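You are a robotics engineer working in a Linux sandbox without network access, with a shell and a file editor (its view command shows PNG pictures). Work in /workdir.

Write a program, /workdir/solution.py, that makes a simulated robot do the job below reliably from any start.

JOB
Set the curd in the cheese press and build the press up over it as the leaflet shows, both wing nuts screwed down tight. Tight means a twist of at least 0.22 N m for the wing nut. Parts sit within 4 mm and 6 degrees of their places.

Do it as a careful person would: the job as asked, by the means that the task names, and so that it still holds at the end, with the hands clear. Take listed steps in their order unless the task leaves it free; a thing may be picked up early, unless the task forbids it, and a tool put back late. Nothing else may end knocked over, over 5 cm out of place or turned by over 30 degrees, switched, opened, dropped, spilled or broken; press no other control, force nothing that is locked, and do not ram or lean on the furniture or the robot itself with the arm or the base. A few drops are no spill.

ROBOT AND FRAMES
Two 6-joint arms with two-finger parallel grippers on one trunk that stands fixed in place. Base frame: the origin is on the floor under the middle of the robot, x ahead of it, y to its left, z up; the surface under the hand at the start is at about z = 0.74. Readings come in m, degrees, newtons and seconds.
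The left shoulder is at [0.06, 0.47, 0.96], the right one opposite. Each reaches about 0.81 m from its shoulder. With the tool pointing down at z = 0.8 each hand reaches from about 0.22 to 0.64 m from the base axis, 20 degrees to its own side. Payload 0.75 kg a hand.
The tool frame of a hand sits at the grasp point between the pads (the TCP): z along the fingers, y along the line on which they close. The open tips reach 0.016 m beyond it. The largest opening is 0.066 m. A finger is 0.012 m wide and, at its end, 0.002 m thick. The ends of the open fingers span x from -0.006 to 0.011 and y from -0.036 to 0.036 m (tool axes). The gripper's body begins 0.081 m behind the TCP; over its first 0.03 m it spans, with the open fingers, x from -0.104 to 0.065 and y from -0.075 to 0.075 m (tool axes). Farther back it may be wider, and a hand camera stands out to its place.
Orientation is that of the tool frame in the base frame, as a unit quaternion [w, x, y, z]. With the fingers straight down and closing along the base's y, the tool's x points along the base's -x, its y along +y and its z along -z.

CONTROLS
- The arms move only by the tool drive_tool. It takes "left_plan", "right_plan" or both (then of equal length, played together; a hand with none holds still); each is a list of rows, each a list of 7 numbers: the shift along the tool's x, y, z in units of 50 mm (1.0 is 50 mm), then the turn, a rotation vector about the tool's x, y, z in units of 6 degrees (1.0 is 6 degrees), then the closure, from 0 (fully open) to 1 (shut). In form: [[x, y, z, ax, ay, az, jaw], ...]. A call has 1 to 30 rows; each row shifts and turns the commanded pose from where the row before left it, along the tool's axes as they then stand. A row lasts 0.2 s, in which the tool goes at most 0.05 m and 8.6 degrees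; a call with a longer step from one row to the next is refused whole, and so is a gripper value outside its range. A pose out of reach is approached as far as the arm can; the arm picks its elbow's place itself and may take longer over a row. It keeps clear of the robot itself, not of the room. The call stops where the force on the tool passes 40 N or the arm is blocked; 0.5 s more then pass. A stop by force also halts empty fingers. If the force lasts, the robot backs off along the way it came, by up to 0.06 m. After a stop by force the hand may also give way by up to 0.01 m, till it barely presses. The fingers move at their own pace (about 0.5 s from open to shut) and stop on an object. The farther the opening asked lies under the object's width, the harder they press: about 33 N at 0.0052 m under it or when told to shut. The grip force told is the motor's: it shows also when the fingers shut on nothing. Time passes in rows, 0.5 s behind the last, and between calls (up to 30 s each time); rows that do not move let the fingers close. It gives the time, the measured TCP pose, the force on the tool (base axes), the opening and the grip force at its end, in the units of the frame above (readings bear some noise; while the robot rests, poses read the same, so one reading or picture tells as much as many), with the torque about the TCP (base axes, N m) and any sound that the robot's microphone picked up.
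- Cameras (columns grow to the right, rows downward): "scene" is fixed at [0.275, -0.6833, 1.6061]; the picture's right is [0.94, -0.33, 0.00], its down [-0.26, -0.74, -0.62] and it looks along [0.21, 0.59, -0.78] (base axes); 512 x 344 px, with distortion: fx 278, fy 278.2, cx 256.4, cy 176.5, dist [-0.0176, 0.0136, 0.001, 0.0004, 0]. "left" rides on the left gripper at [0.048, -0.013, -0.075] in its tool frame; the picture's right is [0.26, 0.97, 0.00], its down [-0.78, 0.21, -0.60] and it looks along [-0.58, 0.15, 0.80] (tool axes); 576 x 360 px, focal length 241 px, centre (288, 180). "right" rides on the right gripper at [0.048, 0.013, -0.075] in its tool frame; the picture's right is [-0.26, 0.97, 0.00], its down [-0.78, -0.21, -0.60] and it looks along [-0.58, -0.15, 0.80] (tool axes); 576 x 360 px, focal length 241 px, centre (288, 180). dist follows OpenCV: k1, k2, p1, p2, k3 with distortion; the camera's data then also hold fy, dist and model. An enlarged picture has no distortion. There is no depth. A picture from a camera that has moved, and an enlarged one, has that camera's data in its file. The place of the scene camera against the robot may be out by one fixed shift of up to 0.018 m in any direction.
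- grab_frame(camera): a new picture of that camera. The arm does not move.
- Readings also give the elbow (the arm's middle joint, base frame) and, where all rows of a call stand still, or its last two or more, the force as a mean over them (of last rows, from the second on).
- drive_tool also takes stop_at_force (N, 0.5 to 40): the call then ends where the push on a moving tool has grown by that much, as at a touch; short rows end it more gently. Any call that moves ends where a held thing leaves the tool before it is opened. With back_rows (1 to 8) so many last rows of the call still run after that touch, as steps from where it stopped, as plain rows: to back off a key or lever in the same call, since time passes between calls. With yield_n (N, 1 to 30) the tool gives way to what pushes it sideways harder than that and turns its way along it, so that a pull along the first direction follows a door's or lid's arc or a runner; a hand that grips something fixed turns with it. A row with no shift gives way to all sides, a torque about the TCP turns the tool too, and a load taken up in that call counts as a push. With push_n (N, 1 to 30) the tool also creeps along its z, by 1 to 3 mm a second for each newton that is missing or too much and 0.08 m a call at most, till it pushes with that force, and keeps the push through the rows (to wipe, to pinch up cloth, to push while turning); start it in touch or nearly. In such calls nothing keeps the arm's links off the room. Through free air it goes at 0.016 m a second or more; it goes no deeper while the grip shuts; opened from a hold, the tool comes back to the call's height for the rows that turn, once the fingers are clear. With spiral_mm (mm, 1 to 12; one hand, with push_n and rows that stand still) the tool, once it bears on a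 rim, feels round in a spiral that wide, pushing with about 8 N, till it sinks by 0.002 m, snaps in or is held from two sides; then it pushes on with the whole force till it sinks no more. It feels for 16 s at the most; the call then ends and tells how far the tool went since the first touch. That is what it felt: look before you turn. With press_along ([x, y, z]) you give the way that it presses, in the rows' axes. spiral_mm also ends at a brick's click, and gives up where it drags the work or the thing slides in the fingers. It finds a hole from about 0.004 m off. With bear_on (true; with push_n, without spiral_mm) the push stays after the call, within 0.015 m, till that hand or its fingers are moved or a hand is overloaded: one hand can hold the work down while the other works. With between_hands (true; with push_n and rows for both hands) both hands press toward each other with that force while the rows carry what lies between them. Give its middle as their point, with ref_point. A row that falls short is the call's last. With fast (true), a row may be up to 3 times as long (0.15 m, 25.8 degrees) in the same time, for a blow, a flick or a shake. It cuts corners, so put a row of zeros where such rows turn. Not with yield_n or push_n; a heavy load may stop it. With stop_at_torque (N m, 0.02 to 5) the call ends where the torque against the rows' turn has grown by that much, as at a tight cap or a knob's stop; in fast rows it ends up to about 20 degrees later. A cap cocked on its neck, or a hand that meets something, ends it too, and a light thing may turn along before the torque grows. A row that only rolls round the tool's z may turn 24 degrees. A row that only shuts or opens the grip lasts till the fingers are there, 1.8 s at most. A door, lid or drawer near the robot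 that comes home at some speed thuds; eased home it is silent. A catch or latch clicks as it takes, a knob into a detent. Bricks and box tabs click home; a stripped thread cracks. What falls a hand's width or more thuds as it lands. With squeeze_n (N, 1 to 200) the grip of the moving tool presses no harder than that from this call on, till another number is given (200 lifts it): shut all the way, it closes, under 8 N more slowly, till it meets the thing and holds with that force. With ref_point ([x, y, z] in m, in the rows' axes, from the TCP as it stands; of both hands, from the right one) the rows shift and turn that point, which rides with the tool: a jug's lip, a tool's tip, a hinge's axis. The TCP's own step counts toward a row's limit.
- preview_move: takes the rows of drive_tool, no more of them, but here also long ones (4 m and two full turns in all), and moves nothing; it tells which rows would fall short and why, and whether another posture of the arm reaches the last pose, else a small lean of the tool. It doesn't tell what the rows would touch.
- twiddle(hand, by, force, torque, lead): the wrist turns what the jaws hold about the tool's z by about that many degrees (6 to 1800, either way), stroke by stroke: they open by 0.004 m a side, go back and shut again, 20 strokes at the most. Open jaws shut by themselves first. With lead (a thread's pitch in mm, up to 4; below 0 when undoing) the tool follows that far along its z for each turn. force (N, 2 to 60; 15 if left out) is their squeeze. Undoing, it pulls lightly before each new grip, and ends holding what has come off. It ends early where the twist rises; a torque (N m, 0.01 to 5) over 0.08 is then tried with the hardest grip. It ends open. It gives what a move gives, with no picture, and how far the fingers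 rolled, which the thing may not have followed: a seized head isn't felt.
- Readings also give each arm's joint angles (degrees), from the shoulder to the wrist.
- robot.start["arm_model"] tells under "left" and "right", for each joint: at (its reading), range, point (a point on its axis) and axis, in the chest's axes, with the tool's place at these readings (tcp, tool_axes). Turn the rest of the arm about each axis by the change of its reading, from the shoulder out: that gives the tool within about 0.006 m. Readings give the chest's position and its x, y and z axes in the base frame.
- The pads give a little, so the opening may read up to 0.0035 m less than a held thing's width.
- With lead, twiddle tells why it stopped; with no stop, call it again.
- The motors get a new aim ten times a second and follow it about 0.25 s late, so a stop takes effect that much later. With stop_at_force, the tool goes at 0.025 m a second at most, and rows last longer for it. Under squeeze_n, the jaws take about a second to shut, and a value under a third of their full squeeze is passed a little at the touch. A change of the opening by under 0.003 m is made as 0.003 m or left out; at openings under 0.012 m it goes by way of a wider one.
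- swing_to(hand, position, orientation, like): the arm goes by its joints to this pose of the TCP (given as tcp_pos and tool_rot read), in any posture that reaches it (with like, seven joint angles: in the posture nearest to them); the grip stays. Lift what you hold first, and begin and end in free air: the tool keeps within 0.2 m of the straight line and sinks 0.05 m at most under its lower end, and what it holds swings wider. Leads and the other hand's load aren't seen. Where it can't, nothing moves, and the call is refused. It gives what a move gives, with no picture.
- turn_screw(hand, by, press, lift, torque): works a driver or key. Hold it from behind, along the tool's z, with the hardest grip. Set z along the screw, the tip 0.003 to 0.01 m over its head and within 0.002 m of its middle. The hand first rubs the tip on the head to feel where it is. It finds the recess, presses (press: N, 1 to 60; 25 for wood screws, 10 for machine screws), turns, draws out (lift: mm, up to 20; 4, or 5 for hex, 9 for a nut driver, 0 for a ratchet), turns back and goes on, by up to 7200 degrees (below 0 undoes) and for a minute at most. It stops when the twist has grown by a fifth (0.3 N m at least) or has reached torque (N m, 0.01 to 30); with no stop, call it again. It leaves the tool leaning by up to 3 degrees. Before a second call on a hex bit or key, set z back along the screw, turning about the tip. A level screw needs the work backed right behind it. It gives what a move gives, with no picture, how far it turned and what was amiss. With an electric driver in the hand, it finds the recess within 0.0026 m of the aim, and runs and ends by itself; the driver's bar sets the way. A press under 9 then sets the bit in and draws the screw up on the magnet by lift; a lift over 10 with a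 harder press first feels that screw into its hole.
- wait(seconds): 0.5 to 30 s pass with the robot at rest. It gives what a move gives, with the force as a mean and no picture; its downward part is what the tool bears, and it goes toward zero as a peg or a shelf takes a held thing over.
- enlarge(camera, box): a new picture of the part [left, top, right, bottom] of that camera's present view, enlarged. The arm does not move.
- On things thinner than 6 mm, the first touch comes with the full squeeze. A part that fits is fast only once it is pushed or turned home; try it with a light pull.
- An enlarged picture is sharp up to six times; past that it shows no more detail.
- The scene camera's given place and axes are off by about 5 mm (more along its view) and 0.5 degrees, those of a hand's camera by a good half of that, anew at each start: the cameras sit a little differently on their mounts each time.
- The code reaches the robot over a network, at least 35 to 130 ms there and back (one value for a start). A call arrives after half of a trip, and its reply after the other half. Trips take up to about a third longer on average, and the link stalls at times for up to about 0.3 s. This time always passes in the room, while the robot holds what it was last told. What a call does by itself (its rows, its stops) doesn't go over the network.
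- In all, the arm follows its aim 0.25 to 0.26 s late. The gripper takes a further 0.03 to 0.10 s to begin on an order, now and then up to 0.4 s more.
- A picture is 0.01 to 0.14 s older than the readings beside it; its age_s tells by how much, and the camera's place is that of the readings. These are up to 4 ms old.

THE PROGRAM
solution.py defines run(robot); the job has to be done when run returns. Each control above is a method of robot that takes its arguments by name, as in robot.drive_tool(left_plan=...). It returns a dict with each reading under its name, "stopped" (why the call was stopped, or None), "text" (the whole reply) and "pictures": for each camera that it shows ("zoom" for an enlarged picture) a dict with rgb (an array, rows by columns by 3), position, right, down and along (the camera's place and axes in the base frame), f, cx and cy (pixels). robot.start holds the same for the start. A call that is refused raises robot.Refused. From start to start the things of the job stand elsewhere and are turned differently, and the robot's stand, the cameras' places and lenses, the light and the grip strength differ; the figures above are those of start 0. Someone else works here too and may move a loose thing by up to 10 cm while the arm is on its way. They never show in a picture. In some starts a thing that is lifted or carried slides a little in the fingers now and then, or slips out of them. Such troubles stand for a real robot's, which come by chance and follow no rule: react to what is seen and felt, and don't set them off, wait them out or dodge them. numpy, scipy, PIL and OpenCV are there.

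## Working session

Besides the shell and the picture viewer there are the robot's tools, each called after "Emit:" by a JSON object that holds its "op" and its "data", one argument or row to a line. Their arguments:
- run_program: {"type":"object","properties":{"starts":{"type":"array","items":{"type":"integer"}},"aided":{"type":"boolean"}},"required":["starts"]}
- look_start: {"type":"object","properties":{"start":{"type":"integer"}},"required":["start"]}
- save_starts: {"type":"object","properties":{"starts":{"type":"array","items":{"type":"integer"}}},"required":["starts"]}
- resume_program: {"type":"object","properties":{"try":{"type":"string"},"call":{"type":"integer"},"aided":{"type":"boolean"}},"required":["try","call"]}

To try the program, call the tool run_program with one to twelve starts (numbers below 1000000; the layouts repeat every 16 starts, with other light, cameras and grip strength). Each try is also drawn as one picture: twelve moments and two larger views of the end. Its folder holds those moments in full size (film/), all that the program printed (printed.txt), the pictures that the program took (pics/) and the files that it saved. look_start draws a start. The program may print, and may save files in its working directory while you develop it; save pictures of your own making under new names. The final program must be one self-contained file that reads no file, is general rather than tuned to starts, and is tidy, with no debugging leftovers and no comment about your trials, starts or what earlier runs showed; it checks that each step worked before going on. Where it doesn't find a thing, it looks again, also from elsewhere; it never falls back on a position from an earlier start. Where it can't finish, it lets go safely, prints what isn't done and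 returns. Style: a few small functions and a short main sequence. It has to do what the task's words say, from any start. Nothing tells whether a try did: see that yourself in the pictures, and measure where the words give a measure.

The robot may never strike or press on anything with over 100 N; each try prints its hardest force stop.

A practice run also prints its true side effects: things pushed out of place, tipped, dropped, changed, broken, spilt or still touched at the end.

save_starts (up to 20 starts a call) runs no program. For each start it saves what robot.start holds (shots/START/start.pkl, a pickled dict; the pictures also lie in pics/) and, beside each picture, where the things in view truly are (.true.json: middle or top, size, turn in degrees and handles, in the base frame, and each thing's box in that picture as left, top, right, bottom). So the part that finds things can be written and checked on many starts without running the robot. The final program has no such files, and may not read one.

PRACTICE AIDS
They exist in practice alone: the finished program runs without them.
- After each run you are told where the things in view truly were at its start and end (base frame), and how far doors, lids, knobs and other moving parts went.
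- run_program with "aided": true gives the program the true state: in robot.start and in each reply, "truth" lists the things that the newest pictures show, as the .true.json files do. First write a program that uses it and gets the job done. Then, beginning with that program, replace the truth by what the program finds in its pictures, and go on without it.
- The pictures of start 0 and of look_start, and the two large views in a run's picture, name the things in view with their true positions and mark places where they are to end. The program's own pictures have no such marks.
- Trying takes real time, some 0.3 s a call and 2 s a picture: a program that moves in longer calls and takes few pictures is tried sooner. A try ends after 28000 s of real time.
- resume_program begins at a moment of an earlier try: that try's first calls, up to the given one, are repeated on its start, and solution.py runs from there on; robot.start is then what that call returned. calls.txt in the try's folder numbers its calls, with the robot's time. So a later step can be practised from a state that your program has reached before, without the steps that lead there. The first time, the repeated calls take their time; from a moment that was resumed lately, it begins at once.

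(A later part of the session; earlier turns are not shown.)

```bash
cd /workdir; cat src/g_plan.py src/h_move.py
```

```text
# ---------------------------------------------------------------- the scene, and ways through it

STAND = Thing("stand", np.eye(4), [box((-400, 178), (-700, 700), (0, 835)), *(Tube(85, 835, 1000, at=(60, y)) for y in (-470, 470))])
BACK, LIFT, REGRIP = 0.05, 0.035, 3


def arm_balls(arm, angles, openings, load=None):
    """For some postures: middles and radii of balls that fill the hand, the forearm and the hand's load."""
    balls, poses = hand_balls(arm.side), links(arm.shoulder, angles)
    if load:
        points = apply(load[1], outer_points(load[0].kind))
        balls = np.r_[balls, np.c_[points, np.zeros((len(points), 2))]]
    hand = balls[:, :3] + np.reshape(openings, (-1, 1, 1)) * balls[:, 4:] * Y
    hand = hand @ np.swapaxes(poses[5][:, :3, :3], 1, 2) + poses[5][:, None, :3, 3]
    forearm = poses[2][:, None, :3, 3] - np.linspace(0, FOREARM, 7)[:, None] * poses[2][:, None, :3, 2]
    return np.concatenate([hand, forearm], 1), np.r_[balls[:, 3], [38 * MM] * 7]


@functools.cache
def outer_points(kind):
    """Points on a part's edges, about a centimetre apart."""
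    points = np.concatenate([points for solid in SHAPES[kind] for points, _ in solid.edges(X, 5 * MM)])
    return points[np.unique((points / (10 * MM)).round(), axis=0, return_index=True)[1]]


def gaps(middles, radii, things):
    """For each set of balls, the least distance to the things and to the robot's stand (0.05 m at most)."""
    gap = np.full(middles.shape[:-1], 0.05)
    for thing in [STAND, *things]:
        local = apply(inverse(thing.pose), middles)
        low, high = bounds(thing.solids)
        near = ((local > low - 0.09) & (local < high + 0.09)).all(-1)
        for solid in thing.solids if near.any() else ():
            gap[near] = np.minimum(gap[near], solid.distance(local[near]) - np.broadcast_to(radii, gap.shape)[near])
    return gap.min(-1)


def strain(angles):
    """How awkward postures are: 0 for easy ones, infinite for those that will not do."""
    _, shoulder, elbow, roll, pitch, spin = np.moveaxis(angles, -1, 0)
    room = np.stack([shoulder + 60, 79 - shoulder, elbow - 14, 155 - elbow, 110 - abs(roll), pitch - 12, 122 - pitch,
                     168 - abs(spin)], -1)
    return np.where(room.min(-1) > 0, (np.maximum(1 - room / 15, 0) ** 2).sum(-1) + (abs(roll) + abs(spin) / 3) / 300, np.inf)


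def room(arm, angles, things):
    """For some postures: how far the arm and its load keep from the things and the table."""
    middles, radii = arm_balls(arm, angles, arm.opening, arm.load)
    things = [thing for thing in things if not (arm.load and thing is arm.load[0])]
    return np.minimum(gaps(middles, radii, things), (middles[..., 2] - radii).min(-1) - TABLE)


def route(arm, goal, things, margin):
    """Corners (joint angles) of a way to the goal that keeps the margin wherever its ends allow, or None."""
    def clear(start, end):
        path = in_steps(arm.shoulder, [start, end], 0.012)
        away = length(links(arm.shoulder, path)[-1][:, None, :3, 3] - ends[:, :3, 3])
        return (room(arm, path, things) > np.minimum((room_at_ends - 3 * MM + 0.15 * away).min(1), margin)).all()

    ends = links(arm.shoulder, np.array([arm.angles, goal]))[-1]
    room_at_ends, chance = room(arm, np.array([arm.angles, goal]), things), np.random.default_rng(0)
    shifts = [*np.outer(np.arange(0.04, 0.33, 0.04), Z), *chance.uniform((-0.15, -0.15, 0), (0.1, 0.15, 0.35), (40, 3))]
    stops = angles_for(arm.shoulder, np.array([arm.rest, *(shift(*by) @ end for end in ends for by in shifts)]))
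    stops[:, 2] = np.maximum(stops[:, 2], 16)
    stops = np.r_[stops, (stops[0] + stops[1::3]) / 2]
    stops = np.r_[[arm.angles, goal], stops[np.isfinite(strain(stops)) & (room(arm, stops, things) > margin)]]
    costs, checked = length((stops[:, None] - stops) * [1, 1, 0.7, 0.3, 0.3, 0.1]) + 5, set()
    for _ in range(250):
        before, way = csgraph.dijkstra(costs, indices=0, return_predecessors=True)[1], [1]
        while way[0] > 0:
            way.insert(0, before[way[0]])
        if way[0] < 0:
            break
        blocked = next((leg for leg in zip(way, way[1:]) if leg not in checked and not clear(*stops[list(leg)])), None)
        if blocked is None:
            return stops[way[1:]]
        checked.update(itertools.takewhile(lambda leg: leg != blocked, zip(way, way[1:])))
        costs[blocked] = np.inf
    return None


# ---------------------------------------------------------------- grips

# The tool's pose in a part's frame, the part's width between the fingers, the opening to come with, and a drawback.
Grip = collections.namedtuple("Grip", "pose width opening drawback")


def leaning(point, depth, width, most, drawback=0.0, frame=np.eye(4)):
    """Grips that shut along the frame's y on a point that lies depth behind the tips (mm), at leans up to the most."""
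    return [Grip(shift(*np.array(point) * MM) @ frame @ turn(Y, 180 + lean) @ shift(-3.7 * MM, 0, (depth - 16) * MM),
                 width * MM, (width + 12) * MM, drawback + (lean / 45) ** 2) for lean in range(-most, most + 1, 10)]


GRIPS = {"dish": leaning((0, 68.2, 16), 8, 3.7, 50),
         "hoop": leaning((0, 47, 65), 9, 4, 50),
         "follower": leaning((0, 0, 22), 6, 20, 40),
         "block": leaning((0, 0, 35), 9, 43, 60),
         "bar": [grip for x in (-50, -25, 0, 25, 50) for skew in (0, -10, 10)
                 for grip in leaning((x, 0, 10.5), 6, 34, 10 if skew else 50, abs(x) / 100 + abs(skew) / 5, turn(X, skew))],
         "spring": leaning((0, 0, 28), 7, 18, 90),
         "washer": [*leaning((0, 0, 1.5), 4, 26, 60), *leaning((0, 0, 1.5), 1.5, 26, 30, 1.5)],
         "nut": [*leaning((0, 0, 15.5), 4, 41, 140), *leaning((0, 0, 15.5), 1.5, 41, 140, 2),
                 *(grip for spin in (90, -90) for grip in leaning((5.5, 0, 5.5), 3.5, 11, 50, 2, turn(Y, 90) @ turn(Z, spin)))]}


def look_alikes(kind, pose):
    """The poses in which a part fills the same space."""
    spins = [turn(Z, angle) for angle in range(0, 360, 180 if kind in ("bar", "nut") else 15)]
    flips = [np.eye(4)] + [shift(0, 0, 40 * MM) @ turn(X, 180)] * (kind == "spring")
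    return np.array([pose @ flip @ spin for flip in flips for spin in spins])


def tool_costs(arm, tools, openings, back, rise, things):
    """How awkward tool poses are, if the hand needs room to come from back along its axis and to go up by rise."""
    angles = angles_for(arm.shoulder, np.array([tools, *(tools @ shift(0, 0, -back * part) for part in (0.5, 1)),
                                                *(shift(0, 0, rise * part) @ tools for part in (0.5, 1))]))
    costs = strain(angles).max(0) + np.where((np.ptp(angles, axis=0).max(-1) < 70) & (abs(tools[..., 2, 1]) < 0.6), 0, np.inf)
    fit = np.isfinite(costs)
    if fit.any():
        middles, radii = arm_balls(arm, angles[:, fit].reshape(-1, 6), np.tile(np.broadcast_to(openings, fit.shape)[fit], len(angles)))
        gap = gaps(middles, radii, things).reshape(len(angles), -1).min(0)
        above = (middles[..., 2] - radii).min(-1)[:len(gap)] - TABLE
        costs[fit] += np.where((gap > 0.5 * MM) & (above > -1.5 * MM), 2 * np.exp(-abs(gap) / (5 * MM)), np.inf)
        costs[fit] += np.maximum(1 - above / MM, 0) + 5 * tools[fit][:, 2, 1] ** 2
    return costs


def holding_costs(arm, kind, pose, back, rise, things, grips):
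    """For each grip and each way to hold a part with it at the pose: how awkward that is, and the tool's pose."""
    tools = look_alikes(kind, pose) @ np.array([grip.pose for grip in grips])[:, None]
    return tool_costs(arm, tools, [[grip.opening] for grip in grips], back, rise, things), tools


def lying(kind, spot, yaw):
    """A part's pose on its side on the table."""
    low, high = bounds(SHAPES[kind])
    return shift(*spot[:2], spot[2] + high[0]) @ turn(Z, yaw) @ turn(Y, 90) @ shift(0, 0, -(low[2] + high[2]) / 2)


def resting_places(kind, things):
    """Poses on free spots of the table, where a part can be gripped anew."""
    spots = np.array(list(itertools.product(np.arange(0.24, 0.58, 0.02), np.arange(-0.5, 0.51, 0.02), [TABLE])))
    stances = [turn(Z, yaw) for yaw in range(0, 180, 30 if kind in ("bar", "nut") else 180)]
    stances += [lying(kind, np.zeros(3), yaw) for yaw in range(0, 360, 45) if kind in ("nut", "spring")]
    places = []
    for stance in stances:
        points = spots[:, None] + apply(stance, outer_points(kind)[::1 + len(outer_points(kind)) // 40])
        free = spots[(gaps(points, 0, things) > 25 * MM) & (points[..., 0].min(1) > 0.22)]
        for home in [(0.3, 0), (0.36, -0.3), (0.36, 0.3), (0.3, 0), (0.3, 0), (0.5, -0.45)] * (1 if len(stances) > 1 else 3):
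            if len(free):
                places.append(shift(*free[length(free[:, :2] - home).argmin()]) @ stance)
                free = free[length(free[:, :2] - places[-1][:2, 3]) > 0.06]
    return places


def next_move(arms, thing, goal, rise, things):
    """The first of the easiest moves that bring a part to the goal: the arm, its grip and the part's next pose."""
    grips, others = GRIPS[thing.kind], [other for other in things if other is not thing]
    drawbacks = np.tile([grip.drawback for grip in grips], len(arms))

    def costs_at(pose, *needs):
        return np.concatenate([holding_costs(arm, thing.kind, pose, *needs, grips)[0].min(1) for arm in arms])

    askew = np.tile([np.inf if abs(grip.pose[2, 1]) > 0.01 else 0 for grip in grips], len(arms))
    first, places, costs = costs_at(thing.pose, BACK, LIFT, things), [goal], [costs_at(goal, 0, rise, others) + askew]
    if (first + drawbacks + costs[0]).min() > REGRIP + 2:
        places += resting_places(thing.kind, others)
        costs += [costs_at(pose, BACK, LIFT, others) for pose in places[1:]]
    costs, to_go = np.array(costs), np.r_[0, np.full(len(places) - 1, np.inf)]
    for _ in range(3):
        to_go[1:] = (costs[1:] + drawbacks + (costs + to_go[:, None]).min(0)).min(1) + REGRIP
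    totals = first + drawbacks + costs + to_go[:, None]
    if not np.isfinite(totals.min()):
        raise Trouble(f"no hand can take the {thing.kind} to its place")
    place, choice = np.unravel_index(totals.argmin(), totals.shape)
    return arms[choice // len(grips)], grips[choice % len(grips)], places[place]


# ---------------------------------------------------------------- moving and looking

class Bench:
    """The arms and all that is known to stand on the table."""

    def __init__(self, robot):
        self.arms, self.things, self.base = [Arm(robot, side) for side in SHOULDERS], [], None

    def other(self, arm):
        return self.arms[1 - self.arms.index(arm)]

    def around(self, arm):
        return self.things + self.other(arm).body()

    def move_press(self, pose):
        """Notes a new pose of the base, and so of all that is fitted to it."""
        motion = shift(*place_of(pose)[:2], TABLE) @ turn(Z, heading(pose)) @ inverse(self.base.pose)
        for thing in self.things:
            if thing.fitted or thing is self.base:
                thing.pose = motion @ thing.pose


def travel(bench, arm, poses):
    """Takes the tool to the first of the poses that has a clear way, the slower the narrower that is. Gives that pose."""
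    for pose, margin in itertools.product(poses, (0.03, 0.017, 0.009)):
        way = route(arm, angles_for(arm.shoulder, pose), bench.around(arm), margin)
        if way is not None:
            if not arm.drive(np.repeat(way, 2, axis=0), 1.2 * margin):
                raise Trouble(f"the {arm.side} arm was stopped on its way")
            return pose
    raise Trouble(f"the {arm.side} arm found no clear way")


def park(bench, arm):
    if length(place_of(arm.rest - arm.pose)) > 0.03:
        travel(bench, arm, [arm.rest])


def go(bench, arm, poses):
    """Travels when the other arm, unless it is busy, has made room."""
    if not bench.other(arm).load:
        park(bench, bench.other(arm))
    return travel(bench, arm, poses)


def vantages(arm, points, things, distances, slopes, count):
    """Tool poses, unlike each other, from which the camera sees most of the points past the things.
    It looks down on them from within the given distances and slopes (degrees)."""
    chance, tries = np.random.default_rng(1), 4000
    slope, compass = np.radians(chance.uniform((slopes[0], 0), (slopes[1], 360), (tries, 2))).T
    along = -np.c_[np.cos(slope) * np.cos(compass), np.cos(slope) * np.sin(compass), np.sin(slope)]
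    right, away = unit(np.cross(along, chance.normal(size=(tries, 3)))), chance.uniform(*distances, tries)
    cameras = np.tile(np.eye(4), (tries, 1, 1))
    cameras[:, :3] = np.stack([right, np.cross(along, right), along, points.mean(0) - along * away[:, None]], -1)
    tools = cameras @ inverse(camera_mount(arm.side) @ turn(X, 14))
    angles = angles_for(arm.shoulder, tools)
    costs, chosen = strain(angles) + 2 * away + np.maximum(abs(angles[:, 0]) - 40, 0) / 15, []
    fit = np.flatnonzero(np.isfinite(costs))
    if len(fit):
        covered = screened(things, np.tile(points, (len(fit), 1)), np.repeat(cameras[fit, :3, 3], len(points), 0), MM)
        costs[fit] += np.where(room(arm, angles[fit], things) > 0.04, 6 * covered.reshape(len(fit), -1).mean(1), np.inf)
    while len(chosen) < count and np.isfinite(costs.min()):
        chosen.append(costs.argmin())
        costs += np.exp(-length((angles - angles[chosen[-1]]) / 120) ** 2) + 4 * np.exp(-2 * length(along - along[chosen[-1]]) ** 2)
    return tools[chosen]


def corners_of(solids, pose, margin=0.0):
    low, high = bounds(solids)
    return apply(pose, list(itertools.product(*zip(low - margin, high + margin))))


def points_on(thing):
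    points = outer_points(thing.kind)
    return apply(thing.pose, points[np.linspace(0, len(points) - 1, min(len(points), 30)).astype(int)])


def look(bench, arm, points):
    """An enlarged view of the points."""
    view = arm.view(points)
    view.screens += bench.around(arm)
    return view


def locate(thing, guess, views, spread):
    """The match and the pose of a thing that lies within about the spread of the guess."""
    solids, views = thing.solids, [view.of(thing) for view in views]
    radius = 2 * length(spread[:3]).max() * views[-1].focal / length(place_of(guess) - views[-1].eye)
    starts = [pose for _, pose in slide(solids, guess, views[-1], max(radius, 6), 3)] + [guess]
    fits = [refine(solids, pose, views, spread, guess, (12, 8, 6, 4, 3, 2, 2))[0] for pose in starts]
    return best([(match(solids, pose, views)[0], pose) for pose in fits])[0]


def about_middle(thing, motion):
    """The part's pose after a motion in its own axes, about its middle."""
    middle = shift(*np.mean(bounds(thing.solids), axis=0))
    return thing.pose @ middle @ motion @ inverse(middle)


def examine(bench, thing):
    """Measures a loose part from two sides, close up. Gives its match."""
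    near, views = 0.15 + 0.5 * length(np.subtract(*bounds(thing.solids))), []
    others = [other for other in bench.things if other is not thing]
    arm = min(bench.arms, key=lambda arm: length(arm.shoulder - place_of(thing.pose)))
    tools = vantages(arm, points_on(thing), others, (near, near + 0.2), (35, 85), 6)
    for first in (1, 0):
        go(bench, arm, tools[first::2])
        views.append(look(bench, arm, corners_of(thing.solids, thing.pose, 0.015)))
    rolls = (-20, 0, 20) if thing.kind == "nut" else (0,)
    fits = [locate(thing, about_middle(thing, turn(Z, roll)), views, spread_of(4, 2, 5, 6)) for roll in rolls]
    score, thing.pose = best(fits)[0]
    return score


def measure_arms(bench):
    """Calibrates each arm and its camera on its own fingers and on the press's base."""
    base = bench.base
    for arm in bench.arms:
        park(bench, arm)
        for opening in (0.04, 0.05, 0.066):
            arm.grip(opening)
            view = arm.view(apply(arm.pose, np.array([(x, y, z) for x in (-15, 15) for y in (-50, 50) for z in (-10, 30)]) * MM))
            score, pose, knowledge = sight_fingers(view, arm.pose, arm.opening)
            if score > 0.4:
                note_sighting(arm, view, pose, knowledge, False)
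        for tool in vantages(arm, points_on(base), bench.things, (0.27, 0.45), (35, 85), 10):
            go(bench, arm, [tool, arm.pose])
            count = sum(sighting[0] for sighting in arm.sightings)
            view = look(bench, arm, corners_of(BASE, base.pose, 0.03 if count < 2 else 0.01)).of(base)
            score, pose, knowledge = sight_base(view, base.pose, 6 if count < 3 else 3)
            if score > 0.5:
                note_sighting(arm, view, pose, knowledge, True)
                base.pose, _ = calibrate([other for other in bench.arms if other.sightings], base.pose)


# ---------------------------------------------------------------- taking and setting down

def tools_for(bench, arm, thing, pose, back, rise, grip):
    """The easiest tool poses that have a part in the grip at the pose."""
    around = [other for other in bench.things if other is not thing or pose is thing.pose]
    (costs,), (tools,) = holding_costs(arm, thing.kind, pose, back, rise, around, [grip])
    return tools[np.argsort(costs)[:min(np.isfinite(costs).sum(), 5)]]


def carry(bench, arm, grip, pose, rise):
    """Brings the load to rise above a pose or a look-alike of it, and gives that."""
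    thing, held = arm.load
    tools = tools_for(bench, arm, thing, pose, 0, rise, grip._replace(pose=inverse(held)))
    pose = shift(0, 0, -rise) @ go(bench, arm, shift(0, 0, rise) @ tools) @ held
    look_at_load(bench, arm, arm)
    return pose


def take(bench, arm, thing, grip):
    """Grips a part, after a last look at it, and lifts it."""
    tools = tools_for(bench, arm, thing, thing.pose, BACK, LIFT, grip)
    arm.grip(grip.opening)
    tool = go(bench, arm, tools @ shift(0, 0, -BACK)) @ shift(0, 0, BACK)
    for back in (0.02, 0.012):
        view = look(bench, arm, corners_of(thing.solids, thing.pose, 0.012))
        score, pose = locate(thing, thing.pose, [view], spread_of(4, 1, 0.5, 4))
        if score < 0.35:
            raise Trouble(f"the {thing.kind} is not where it was")
        if thing.kind not in ("bar", "nut"):
            pose = pose @ turn(Z, -step_between(np.eye(4), inverse(thing.pose) @ pose)[5])
        tool, thing.pose = pose @ inverse(thing.pose) @ tool, pose
        arm.settle(tool @ shift(0, 0, -back), 1.5 * MM)
    arm.glide([tool], 0.006, learn=0)
    off = step_between(np.eye(4), inverse(tool) @ arm.pose) * [1, 0, 1, 0, 1, 0]
    arm.grip(0, squeeze_n=200)
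    if abs(arm.opening - grip.width + 1.5 * MM) > 3.5 * MM:
        let_go(arm, grip.opening, LIFT)
        raise Trouble(f"the fingers missed the {thing.kind}")
    arm.load = thing, inverse(grip.pose @ nudged(np.eye(4), off))
    arm.glide([shift(0, 0, LIFT + 0.005) @ tool])


def let_go(arm, opening, rise):
    tool = arm.pose
    arm.grip(opening)
    arm.load = None
    arm.glide([shift(0, 0, rise) @ tool])


def look_at_load(bench, arm, viewer):
    """Measures how the part has slid or swung between the fingers."""
    thing, axes = arm.load[0], arm.pose[:3, :3]
    view = look(bench, viewer, corners_of(thing.solids, thing.pose, 0.008))
    shifts, spins = axes * [1.5, 0.5, 1.5] * MM, axes * [1, 5, 1]
    swings = np.cross(np.radians(spins.T), place_of(thing.pose) - apply(arm.pose, 0.012 * Z)).T
    _, thing.pose = locate(thing, thing.pose, [view], np.block([[shifts, swings], [0 * spins, spins]]))
    arm.load = thing, inverse(arm.pose) @ thing.pose
```

```bash
cd /workdir; cat src/i_fit.py src/j_nuts.py tools/x7.py tools/dbg.py tools/aid.py tools/build.py tools/ed.py tools/lg.sh
```

```text
# ---------------------------------------------------------------- building the press

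# A part's place on the base (mm): along the rods' line, the height of its foot, how much higher it may be let go,
# and the height at which it meets its guide. The rods thicken at the ledge, where parts may catch.
Step = collections.namedtuple("Step", "kind x foot slack entry guide")
STEPS = [Step("dish", 0, 26, 2, 35, "base"), Step("hoop", 0, 30, 2, 35, "dish"), Step("follower", 0, 78, 4, 105, "hoop"),
         Step("block", 0, 92, 4, 110, "hoop"), Step("bar", 0, 137, 6, ROD_TOP, "base"),
         *(Step("spring", x, 155, 7, ROD_TOP, "base") for x in (ROD_X, -ROD_X)), Step("bar", 0, 195, 5, ROD_TOP, "base"),
         *(Step("washer", x, 213, 6, ROD_TOP, "base") for x in (ROD_X, -ROD_X)),
         *(Step("nut", x, 223, 4, ROD_TOP, "base") for x in (ROD_X, -ROD_X))]
HOVER, PECK, LEDGE = 20, 7, 206


def guide_of(bench, step):
    return next(thing for thing in bench.things if thing.kind == step.guide)


def at_height(bench, step, height):
    """The part's pose on its way to its place, with its foot at the height (mm)."""
    spot = apply(guide_of(bench, step).pose, step.x * MM * X)
    return shift(*spot[:2], TABLE + height * MM) @ turn(Z, heading(bench.base.pose))


def excess(thing, pose):
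    """How far (mm) each corner of the part lies above where it would at the pose."""
    return (corners_of(thing.solids, thing.pose) - corners_of(thing.solids, pose))[:, 2] / MM


def watch(bench, arm, step):
    """The free arm measures the press, and the load against its guide, from two sides. It stays to look on."""
    thing, guide, watcher = arm.load[0], guide_of(bench, step), bench.other(arm)
    drop = shift(0, 0, min(place_of(at_height(bench, step, step.foot) - thing.pose)[2], 0))
    things = [other for other in bench.around(watcher) if other is not thing]
    things += [Thing(limb.kind, drop @ limb.pose, limb.solids[:len(PALM)]) for limb in arm.body()]
    points, wide, close = np.r_[points_on(thing), points_on(thing) - 0.025 * Z], [], []
    tools = vantages(watcher, points, things, (0.2, 0.5), (10, 35), 6)
    for first in (1, 0):
        go(bench, watcher, tools[first::2])
        wide.append(look(bench, watcher, corners_of(BASE, bench.base.pose, 0.005)))
        close.append(look(bench, watcher, np.r_[points + 0.012, points - 0.012]))
    score, pose = locate(bench.base, bench.base.pose, wide, spread_of(3, 0.5, 0.01, 1.5))
    if score < 0.3:
        raise Trouble("the base is not where it was")
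    bench.move_press(pose)
    for view in close:
        _, seen = locate(guide, guide.pose, [view], spread_of(1, 1, 0.01, 0.01))
        watcher.camera_fix = shift(*place_of(guide.pose - seen))
        view.camera = watcher.camera_fix @ view.camera
    score, thing.pose = locate(thing, thing.pose, close, spread_of(2, 2, 2, 1))
    if score < 0.25:
        raise Trouble(f"the {thing.kind} is not to be seen in the hand")
    arm.load = thing, inverse(arm.pose) @ thing.pose


def seat(bench, arm, grip, step):
    """Works the load down its guide, pecking where it catches, as far as the hand has room."""
    def pose_at(height):
        return at_height(bench, step, height) @ alike

    def tool_at(height):
        return shift(*stray) @ pose_at(height) @ inverse(arm.load[1])

    thing, stray, chance = arm.load[0], (0, 0), np.random.default_rng(2)
    mouth, others = at_height(bench, step, step.entry), [other for other in bench.things if other is not thing]
    alike = inverse(mouth) @ carry(bench, arm, grip, mouth, HOVER * MM)
    arm.settle(tool_at(step.entry + 10), 2 * MM)
    height = step.entry + 4
    for peck in range(24):
        if peck % 4 == 0:
            watch(bench, arm, step)
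        stray = chance.normal(0, min(0.1 * peck, 1) * MM, 2)
        if height > step.entry:
            arm.settle(tool_at(height))
        while True:
            target = max(height - PECK, step.foot - 3)
            if height < min(step.entry, LEDGE) - 3 and not np.isfinite(tool_costs(arm, tool_at(target)[None], grip.opening, 0, 0, others)[0]):
                print('  no room'); return pose_at(step.foot)
            arm.glide([tool_at(target)], 0.003, learn=0)
            look_at_load(bench, arm, bench.other(arm))
            lags = excess(thing, pose_at(target))
            height = target + lags.mean(); print('  sink %.1f' % height, 'lag %.1f' % lags.max(), step_between(pose_at(height), thing.pose) * U, arm.force, 'call', CALLS[0])
            if height < step.foot + step.slack:
                return pose_at(step.foot)
            if lags.max() > PECK - 2:
                break
        height = target + lags.max() + 4
        arm.glide([tool_at(height)], 0.003, learn=0)
    raise Trouble(f"the {thing.kind} did not go in")


def set_down(bench, arm, grip, pose):
    """Puts the load on the table."""
    thing, pose = arm.load[0], carry(bench, arm, grip, pose, LIFT)
    arm.settle(shift(0, 0, 6 * MM) @ pose @ inverse(arm.load[1]), 1.5 * MM)
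    arm.glide([pose @ inverse(arm.load[1])], 0.003, learn=0); print('  set', step_between(pose, arm.pose @ arm.load[1]) * U, arm.force)
    let_go(arm, grip.opening, LIFT)
    thing.pose = pose


def fit_part(bench, step):
    thing = next(thing for thing in bench.things if thing.kind == step.kind and not thing.fitted)
    release = max(step.foot, min(step.entry, LEDGE) - PECK)
    goal = at_height(bench, step, release)
    while True:
        if examine(bench, thing) < 0.35:
            raise Trouble(f"the {thing.kind} is not where it was")
        print('  examined', place_of(thing.pose) * 1e3, thing.pose[2, :3])
        arm, grip, pose = next_move(bench.arms, thing, goal, (step.entry - release + HOVER) * MM, bench.things)
        print(step.kind, arm.side, 'lean', round(180 - tilt(grip.pose)), (place_of(grip.pose) * 1e3).round(), 'final' if pose is goal else 'via', 'call', CALLS[0])
        take(bench, arm, thing, grip); print('  opening', arm.opening)
        if pose is goal:
            break
        set_down(bench, arm, grip, pose)
    checkpoint(bench, 'held', grip=tuple(grip), step=STEPS.index(step))
    finish(bench, arm, grip, step)


def finish(bench, arm, grip, step):
    thing = arm.load[0]
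    home = seat(bench, arm, grip, step)
    let_go(arm, grip.opening, (step.entry + HOVER - step.foot - excess(thing, home).mean()) * MM)
    points = np.r_[corners_of(thing.solids, thing.pose, 0.008), corners_of(thing.solids, home, 0.008)]
    views = [look(bench, viewer, points) for viewer in (arm, bench.other(arm))]
    score, thing.pose = best([locate(thing, guess, views, spread_of(1.5, 2, 2, 3)) for guess in (home, thing.pose)])[0]
    print('  check %.2f' % score, step_between(home, thing.pose) * U, excess(thing, home).mean())
    if score < 0.25 or excess(thing, home).mean() > step.slack or length(place_of(thing.pose - home)[:2]) > 3.5 * MM:
        raise Trouble(f"the {thing.kind} does not sit in its place")
    thing.fitted = True


# ---------------------------------------------------------------- screwing the nuts down

# The half-open fingers push the wings round like a pin spanner. The twist read includes up to 0.2 N m of friction.
SPANNER, CLEAR_OF_WINGS, WING_LEAD, STROKE_END, TWIST_READ = 0.024, 0.056, 31, 120, 0.7


def bearing(arm, point):
    x, y, _ = point - arm.shoulder
    return math.degrees(math.atan2(y, x))


def spanner_pose(arm, foot, lean, spin):
    """The tool's pose with its fingertips on either side of a nut's hub."""
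    return (shift(*foot + 16 * MM * Z) @ turn(Z, bearing(arm, foot)) @ turn(Y, 180 - lean) @ turn(Z, spin)
            @ shift(-2.7 * MM, 0, -7 * MM))


def spanner_arm(arms, foot):
    """The arm that reaches a nut with the least lean, and that lean; None if none does."""
    for lean, arm in itertools.product((0, 4, 8, 12, 15), arms):
        if angles_for(arm.shoulder, spanner_pose(arm, foot, lean, 0))[2] > 28:
            return arm, lean
    return None


def look_at_nut(bench, arm, nut):
    view = look(bench, arm, corners_of(nut.solids, nut.pose, 0.01)).of(bench.base)
    score, pose = best([locate(nut, nut.pose @ turn(Z, angle), [view], spread_of(1, 1.5, 0.3, 8)) for angle in (0, -15, 15)])[0]
    if score < 0.3:
        raise Trouble("a nut is not to be seen on its rod")
    nut.pose = shift(*place_of(pose)) @ turn(Z, heading(pose))


def twist_home(arm):
    """Leans on the wings a little harder each time. Tells whether the nut stood the whole twist."""
    for lead in (1, 1.3, 1.6, 1.6, 1.9, 1.9, 2.2, 2.2):
        arm.drive([arm.angles + [0, 0, 0, 0, 0, lead]], 0.02, learn=0); print('    twist', lead, arm.angles[5], arm.torque, arm.force, arm.opening)
        if -arm.torque[2] * TORQUE_SIGN > TWIST_READ:
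            return True
    return False


TORQUE_SIGN = -1


def screw_down(bench, nut):
    """Turns a nut, half a turn at a stroke, until it is tight."""
    reach = spanner_arm(bench.arms, place_of(nut.pose))
    if not reach:
        raise Trouble("a nut is out of reach")
    arm, lean = reach
    arm.grip(CLEAR_OF_WINGS)
    go(bench, arm, [shift(0, 0, 0.03) @ spanner_pose(arm, place_of(nut.pose), lean, spin) for spin in (0, -90, 90)])
    tight = False
    for stroke in range(26):
        look_at_nut(bench, arm, nut)
        foot = place_of(nut.pose); print('  stroke', stroke, arm.side, lean, 'foot', (foot - [0, 0, TABLE]) * 1e3, round(heading(nut.pose)))
        if tight:
            break
        start = (bearing(arm, foot) - heading(nut.pose) - 70 + 160) % 180 - 160
        poses = np.array([spanner_pose(arm, foot, lean, spin) for spin in np.linspace(start, STROKE_END, 16)])
        arm.drive(angles_for(arm.shoulder, poses[:1]), 0.03)
        arm.settle(poses[0], 1.2 * MM)
        arm.grip(SPANNER)
        tight = not arm.glide(poses[1:], learn=0, stop_at_torque=0.15) and twist_home(arm)
        nut.pose = shift(*foot) @ turn(Z, bearing(arm, foot) - arm.angles[5] - WING_LEAD)
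        arm.drive([arm.angles - [0, 0, 0, 0, 0, 12]], 0.02, learn=0)
        arm.grip(CLEAR_OF_WINGS)
    arm.glide([shift(0, 0, 0.035) @ arm.pose])
    if not tight or foot[2] > TABLE + 219 * MM:
        raise Trouble("a nut did not go down tight")
SURVEY=False
def nut_sign(bench,arm,t):
    go(bench,arm,vantages(arm,points_on(t),[o for o in bench.things if o is not t],(.16,.35),(40,85),3))
    v=look(bench,arm,corners_of(t.solids,t.pose,.02)); c=shift(0,0,.0103)
    t.pose=best([locate(t,t.pose@c@turn(X,a)@inverse(c),[v],spread_of(4,1,1,5)) for a in(0,90,180,270)])[0][1]
def survey_shots(robot,bench):
    shots=[]; slab=Thing('slab',shift(0,0,TABLE),[box((200,900),(-700,700),(0,85))]); bench.things.append(slab)
    for arm in bench.arms:
        sign=1 if arm.side=='left' else -1
        for x,y in((.3,.5),(.55,.5),(.55,.3),(.3,.3),(.3,.1),(.58,.1)):
            p=np.array([x,sign*y,TABLE]); P=p+np.array([(a,b,0) for a in(-.13,0,.13) for b in(-.13,0,.13)])
            for tool in vantages(arm,P+.09*Z,[t for t in bench.things if t.kind in('slab','base','leaflet')],(.25,.33),(55,90),2):
                try: go(bench,arm,[tool])
                except Trouble as e: print(e); continue
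                v=arm.view(P); shots.append(dict(pic=LAST['reply']['pictures']['zoom'],camera=v.camera,tool=arm.pose,opening=arm.opening,aim=p))
    bench.things.remove(slab)
    for arm in bench.arms: park(bench,arm)
    scene=robot.grab_frame(camera='scene')['pictures']['scene']
    pickle.dump(dict(shots=shots,scene=scene,truth=robot.truth,base=bench.base.pose),open('survey.pkl','wb'))
def begin(robot):
    bench=Bench(robot)
    for arm in bench.arms:
        arm.drive([angles_for(arm.shoulder,shift(0,0,max(0,1.06-arm.pose[2,3]))@arm.pose)],.03); park(bench,arm)
    robot.grab_frame(camera='scene')
    bench.things=true_things(robot.truth); bench.base=base=[t for t in bench.things if t.kind=='base'][0]; B0=base.pose
    measure_arms(bench); print('calibrated',step_between(B0,base.pose)*U,CALLS)
    for t in bench.things:
        if t is not base: t.pose=base.pose@inverse(B0)@t.pose
    for t in bench.things:
        if t.kind=='nut': nut_sign(bench,bench.arms[1],t)
    if SURVEY: survey_shots(robot,bench)
    return bench
def aided_recover(robot,bench):
    for arm in bench.arms:
        if arm.load: return False
        arm.grip(.04); arm.glide([shift(0,0,.04)@arm.pose]); park(bench,arm)
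    robot.grab_frame(camera='scene'); T=true_things(robot.truth); B=[t for t in T if t.kind=='base'][0].pose
    loose=[t for t in T if t.kind not in('base','board','leaflet') and t.pose[2,3]<.762]
    for t in loose: t.pose=bench.base.pose@inverse(B)@t.pose
    old=[t for t in bench.things if not t.fitted and t.kind not in('base','board','leaflet')]
    for t in loose:
        if not any(o.kind==t.kind and length(place_of(o.pose)-place_of(t.pose))<.012 for o in old):
            gone=[o for o in old if o.kind==t.kind and not any(u.kind==o.kind and length(place_of(o.pose)-place_of(u.pose))<.012 for u in loose)]
            if gone: bench.things.remove(gone[0]); old.remove(gone[0])
            bench.things.append(t); print('  refound',t.kind,place_of(t.pose),tilt(t.pose))
            if t.kind=='nut': nut_sign(bench,bench.arms[1],t)
    return True
def run(robot):
    robot=Spy(robot); t0=time.time(); k=0; left=8
    if CHECKPOINT:
        bench,extra=restore(robot); k=extra['step']
        if 'grip' in extra: finish(bench,next(a for a in bench.arms if a.load),Grip(*extra['grip']),STEPS[k]); report(robot); k+=1
    else: bench=begin(robot); aided_recover(robot,bench)
    while k<len(STEPS) and left:
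        try:
            if not any(t.kind==STEPS[k].kind and not t.fitted for t in bench.things): raise Trouble('no '+STEPS[k].kind)
            checkpoint(bench,'step',step=k); fit_part(bench,STEPS[k]); report(robot); k+=1
        except Trouble as e:
            print('TROUBLE',e); left-=1
            if not aided_recover(robot,bench): break
    checkpoint(bench,'step',step=k)
    try:
        nuts=[t for t in bench.things if t.kind=='nut' and t.fitted]
        for nut in nuts+nuts[:1]: screw_down(bench,nut); report(robot)
    except Trouble as e: print('TROUBLE',e)
    for arm in bench.arms: park(bench,arm)
    report(robot); print(CALLS,time.time()-t0)
# development only: logs every fit as an overlay picture
import pickle,time,os
np.set_printoptions(precision=2,suppress=True,linewidth=200)
N=[0]; U=np.array([1e3,1e3,1e3,1,1,1]); CALLS=[0]; LAST={}
def kind_of(solids): return next((k for k,s in SHAPES.items() if s is solids),'x%d'%len(solids))
def overlay(view,items,name):
    im=np.clip(view.colours,0,255).astype(np.uint8).copy()
    for k,(solids,pose) in enumerate(items):
        for u in view.outline(solids,pose,5)[1]:
            x,y=int(round(u[0])),int(round(u[1]))
            if 0<=y<im.shape[0] and 0<=x<im.shape[1]: im[y,x]=[(0,255,0),(255,0,255),(0,255,255)][k%3]
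    N[0]+=1; cv2.imwrite('o%03d_%s.jpg'%(N[0],name),im[:,:,::-1],[1,92]); return N[0]
_locate=locate
def locate(thing,guess,views,spread,*a,**k):
    r=_locate(thing,guess,views,spread,*a,**k)
    for v in views[-2:]: n=overlay(v.of(thing),[(thing.solids,r[1])],thing.kind)
    print('  o%d'%n,thing.kind,'match %.2f'%r[0],'step',step_between(guess,r[1])*U); return r
class Spy:
    def __init__(s,r): s.r=r; s.start=r.start; s.Refused=r.Refused; s.truth=r.start.get('truth')
    def __getattr__(s,n):
        def f(*a,**k):
            CALLS[0]+=1; o=getattr(s.r,n)(*a,**k); LAST['reply']=o
            if o.get('truth') and o.get('pictures'): s.truth=o['truth']
            if o.get('stopped'): print('  STOPPED call',CALLS[0],n,o['stopped'])
            for w in('thud','click','crack','sound','heard'):
                if w in o['text'] : print('  SOUND call',CALLS[0],[l for l in o['text'].splitlines() if w in l][:1]); break
            return o
        return f
def report(robot,base_name='press base'):
    robot.grab_frame(camera='scene'); T=robot.truth; b=[t for t in T if t['name']==base_name]
    if not b: return
    b=b[0]; B=shift(*b['centre'][:2],TABLE)@turn(Z,b['yaw'])
    print('  TRUTH base',b['centre'],b['yaw'],b['tilt'],[(t['name'].split()[-1],(apply(inverse(B),[*t['centre'][:2],t['foot_top_z'][0]])*1e3).round().tolist(),t['tilt']) for t in T if t is not b and (abs(apply(inverse(B),t['centre'])[:2])<[.13,.085]).all()])
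def checkpoint(bench,tag,**extra):
    arms=[{k:v for k,v in a.__dict__.items() if k not in('robot','reply','load')}|dict(load=a.load and (bench.things.index(a.load[0]),a.load[1])) for a in bench.arms]
    pickle.dump(dict(call=CALLS[0],arms=arms,things=[{k:v for k,v in t.__dict__.items() if k!='solids'} for t in bench.things],extra=extra),open('ck%04d_%s%s.pkl'%(CALLS[0],tag,extra.get('step','')),'wb'))
def restore(robot):
    import base64; c=pickle.loads(base64.b64decode(CHECKPOINT)); bench=Bench(robot); CALLS[0]=c['call']
    for d in c['things']: t=Thing(d['kind'],d['pose']); t.__dict__.update(d); bench.things.append(t)
    bench.base=next(t for t in bench.things if t.kind=='base')
    for a,d in zip(bench.arms,c['arms']): a.__dict__.update(d); a.load=d['load'] and (bench.things[d['load'][0]],d['load'][1])
    return bench,c['extra']
_print=print
def print(*a):
    with open('log.txt','a') as f: _print(*a,file=f)
KINDS={'base':'base','dish':'dish','hoop':'hoop','follower':'follower','block':'block','bar':'bar','spring':'spring','washer':'washer','nut':'nut','board':'board','leaflet':'leaflet'}
def true_things(truth,nutsign=1):
    out=[]; seen=set()
    for t in truth:
        k=t['name'].split()[-1]; key=(k,tuple(t['centre']))
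        if k not in KINDS or key in seen: continue
        seen.add(key); lo,hi=bounds(SHAPES[k])
        if k=='nut': T=shift(*t['centre'])@turn(Z,t['yaw']-90+(0 if nutsign>0 else 180))@turn(Y,t['tilt'])@shift(0,0,-.0103)
        elif t['tilt']>5: T=shift(*t['centre'])@turn(Z,t['yaw'])@turn(Y,t['tilt'])@shift(0,0,-hi[2]/2)
        else: T=shift(*t['centre'][:2],t['foot_top_z'][0])@turn(Z,t['yaw'])
        out.append(Thing(k,T))
    if not any(t.kind=='leaflet' for t in out): out.append(Thing('leaflet',shift(.78,-.3,TABLE)@turn(Z,-90)))
    return out
import glob,sys,base64
args=[a for a in sys.argv[1:] if not a.endswith('.pkl')]; cks=[a for a in sys.argv[1:] if a.endswith('.pkl')]
src=''.join(open(f).read() for f in sorted(glob.glob('/workdir/src/*.py')))
for f in args: src+='\n\n'+open(f).read()
if args: src+='\nCHECKPOINT=%r\n'%(base64.b64encode(open(cks[0],'rb').read()) if cks else None)
open('/workdir/solution.py','w').write(src); compile(src,'solution.py','exec'); print(len(src.splitlines()),'lines')
def edit(p,*pairs):
    p='/workdir/'+p; s=open(p).read()
    for a,b in pairs:
        assert a in s,(p,a); s=s.replace(a,b)
    open(p,'w').write(s)
def between(p,a,b,new):
    p='/workdir/'+p; s=open(p).read(); i=s.index(a); j=s.index(b,i+1) if b else len(s); open(p,'w').write(s[:i]+new+s[j:])
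#!/bin/bash
# lg.sh RUN PATTERN : log from the first line that matches, without overlays
f=/workdir/runs/$1/log.txt; [ -f $f ] || f=/workdir/runs/$1/printed.txt
grep -v '^\.$' $f | grep -v -E '^(left_|right_|time|chest)' | awk "/$2/{f=1} f" | grep -v -E "${3:-^  o[0-9]+ }" | sed -e "s/TRUTH base \(.*\) \[('dish'.*('block', [^)]*)/TRUTH \1/" -e 's/; the commanded pose is now the measured one//' -e 's/drive_tool stopped//' | cut -c1-260
```

```bash
cd /workdir; tools/lg.sh 026_start5 spring | cut -c1-200 | head -150
```

```text
  examined [239.07   4.24 740.15] [0.05 0.04 1.  ]
spring right lean 10 [ 2.  0. 38.] final call 543
  opening 0.0165
  sink 232.7 lag 2.5 [-1.17  0.4   0.01 -1.35  1.48 -0.02] [8.1 9.5 3.3] call 572
  sink 233.6 lag 8.1 [-1.96 -0.39  0.    0.87 -0.2  -0.08] [8.9 9.2 6.1] call 574
  sink 232.8 lag 2.3 [-0.23 -1.4   0.01  1.5  -1.19 -0.04] [11.5 10.4  3.5] call 578
  sink 225.9 lag 0.3 [-0.25 -2.    0.    0.97 -0.66 -0.2 ] [ -9.7 -11.   -3.9] call 580
  sink 218.9 lag 0.0 [-0.8  -3.04  0.   -0.09  0.01 -0.21] [-10.9 -11.3  -4.9] call 582
  sink 214.5 lag 2.7 [-0.82 -3.21  0.    0.05 -0.22 -0.24] [-1.8 -1.6  4.7] call 584
  sink 210.7 lag 3.3 [-1.73 -3.64  0.    0.45  0.02 -0.3 ] [-11.8 -13.2   1.4] call 586
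  sink 207.4 lag 4.2 [-1.26 -3.01  0.02  2.14 -1.21 -0.32] [-13.8 -17.    1.1] call 588
  sink 206.9 lag 6.9 [-2.5  -3.79  0.01  1.78 -0.87 -0.47] [-15.1 -17.6   1.1] call 590
  sink 208.5 lag 4.9 [ 0.01 -5.95  0.04 -2.82  2.2  -0.17] [9.5 9.3 7.2] call 593
  sink 205.5 lag 4.2 [ 0.24 -5.28  0.    0.86 -0.68 -0.42] [9.1 6.2 8. ] call 595
  sink 205.3 lag 6.9 [ 0.21 -6.    0.   -0.39  0.21 -0.39] [-16.5 -18.5   1.4] call 597
  sink 205.3 lag 3.0 [ 1.71 -6.23  0.    0.3  -0.62 -0.43] [10.4  9.4  6. ] call 600
  sink 205.0 lag 6.7 [ 1.35 -6.56  0.   -0.09 -0.03 -0.62] [-15.8 -18.9   0.7] call 602
  sink 202.7 lag 1.2 [-0.8  -9.97  0.03 -2.84  1.71 -0.5 ] [ 3.9  3.1 19. ] call 611
  sink 198.7 lag 3.9 [-0.55 -8.53  0.08 -4.39  2.72 -0.46] [11.2  9.7  7.5] call 613
  sink 197.4 lag 6.2 [ 1.93 -5.34  0.03  2.33 -1.91 -0.22] [8.9 7.8 6.2] call 615
  sink 199.2 lag 4.7 [ 4.03 -5.89  0.02  1.56 -1.69 -0.7 ] [10.4  9.5  6.8] call 618
  no room
  check 0.23 [ 3.09 -1.2  -1.13  0.93  3.2   0.01] -1.159230126387814
TROUBLE the spring does not sit in its place
  refound spring [ 0.54 -0.27  0.74] 0.0
  refound bar [ 0.34 -0.3   0.74] 0.0
  refound washer [ 0.48 -0.3   0.76] 0.0
  refound washer [ 0.48 -0.36  0.76] 0.0
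  refound nut [ 0.55 -0.41  0.75] 90.0
  examined [ 552.77 -264.78  740.85] [-0.01  0.    1.  ]
spring right lean 10 [ 2.  0. 38.] final call 635
  opening 0.0165
TROUBLE the base is not where it was
  TRUTH [0.433, 0.018, 0.857] -83.0 0, ('bar', [0.0, 0.0, 130.0], 4), ('spring', [96.0, 0.0, 150.0], 2)]
[660] 902.2540292739868
```

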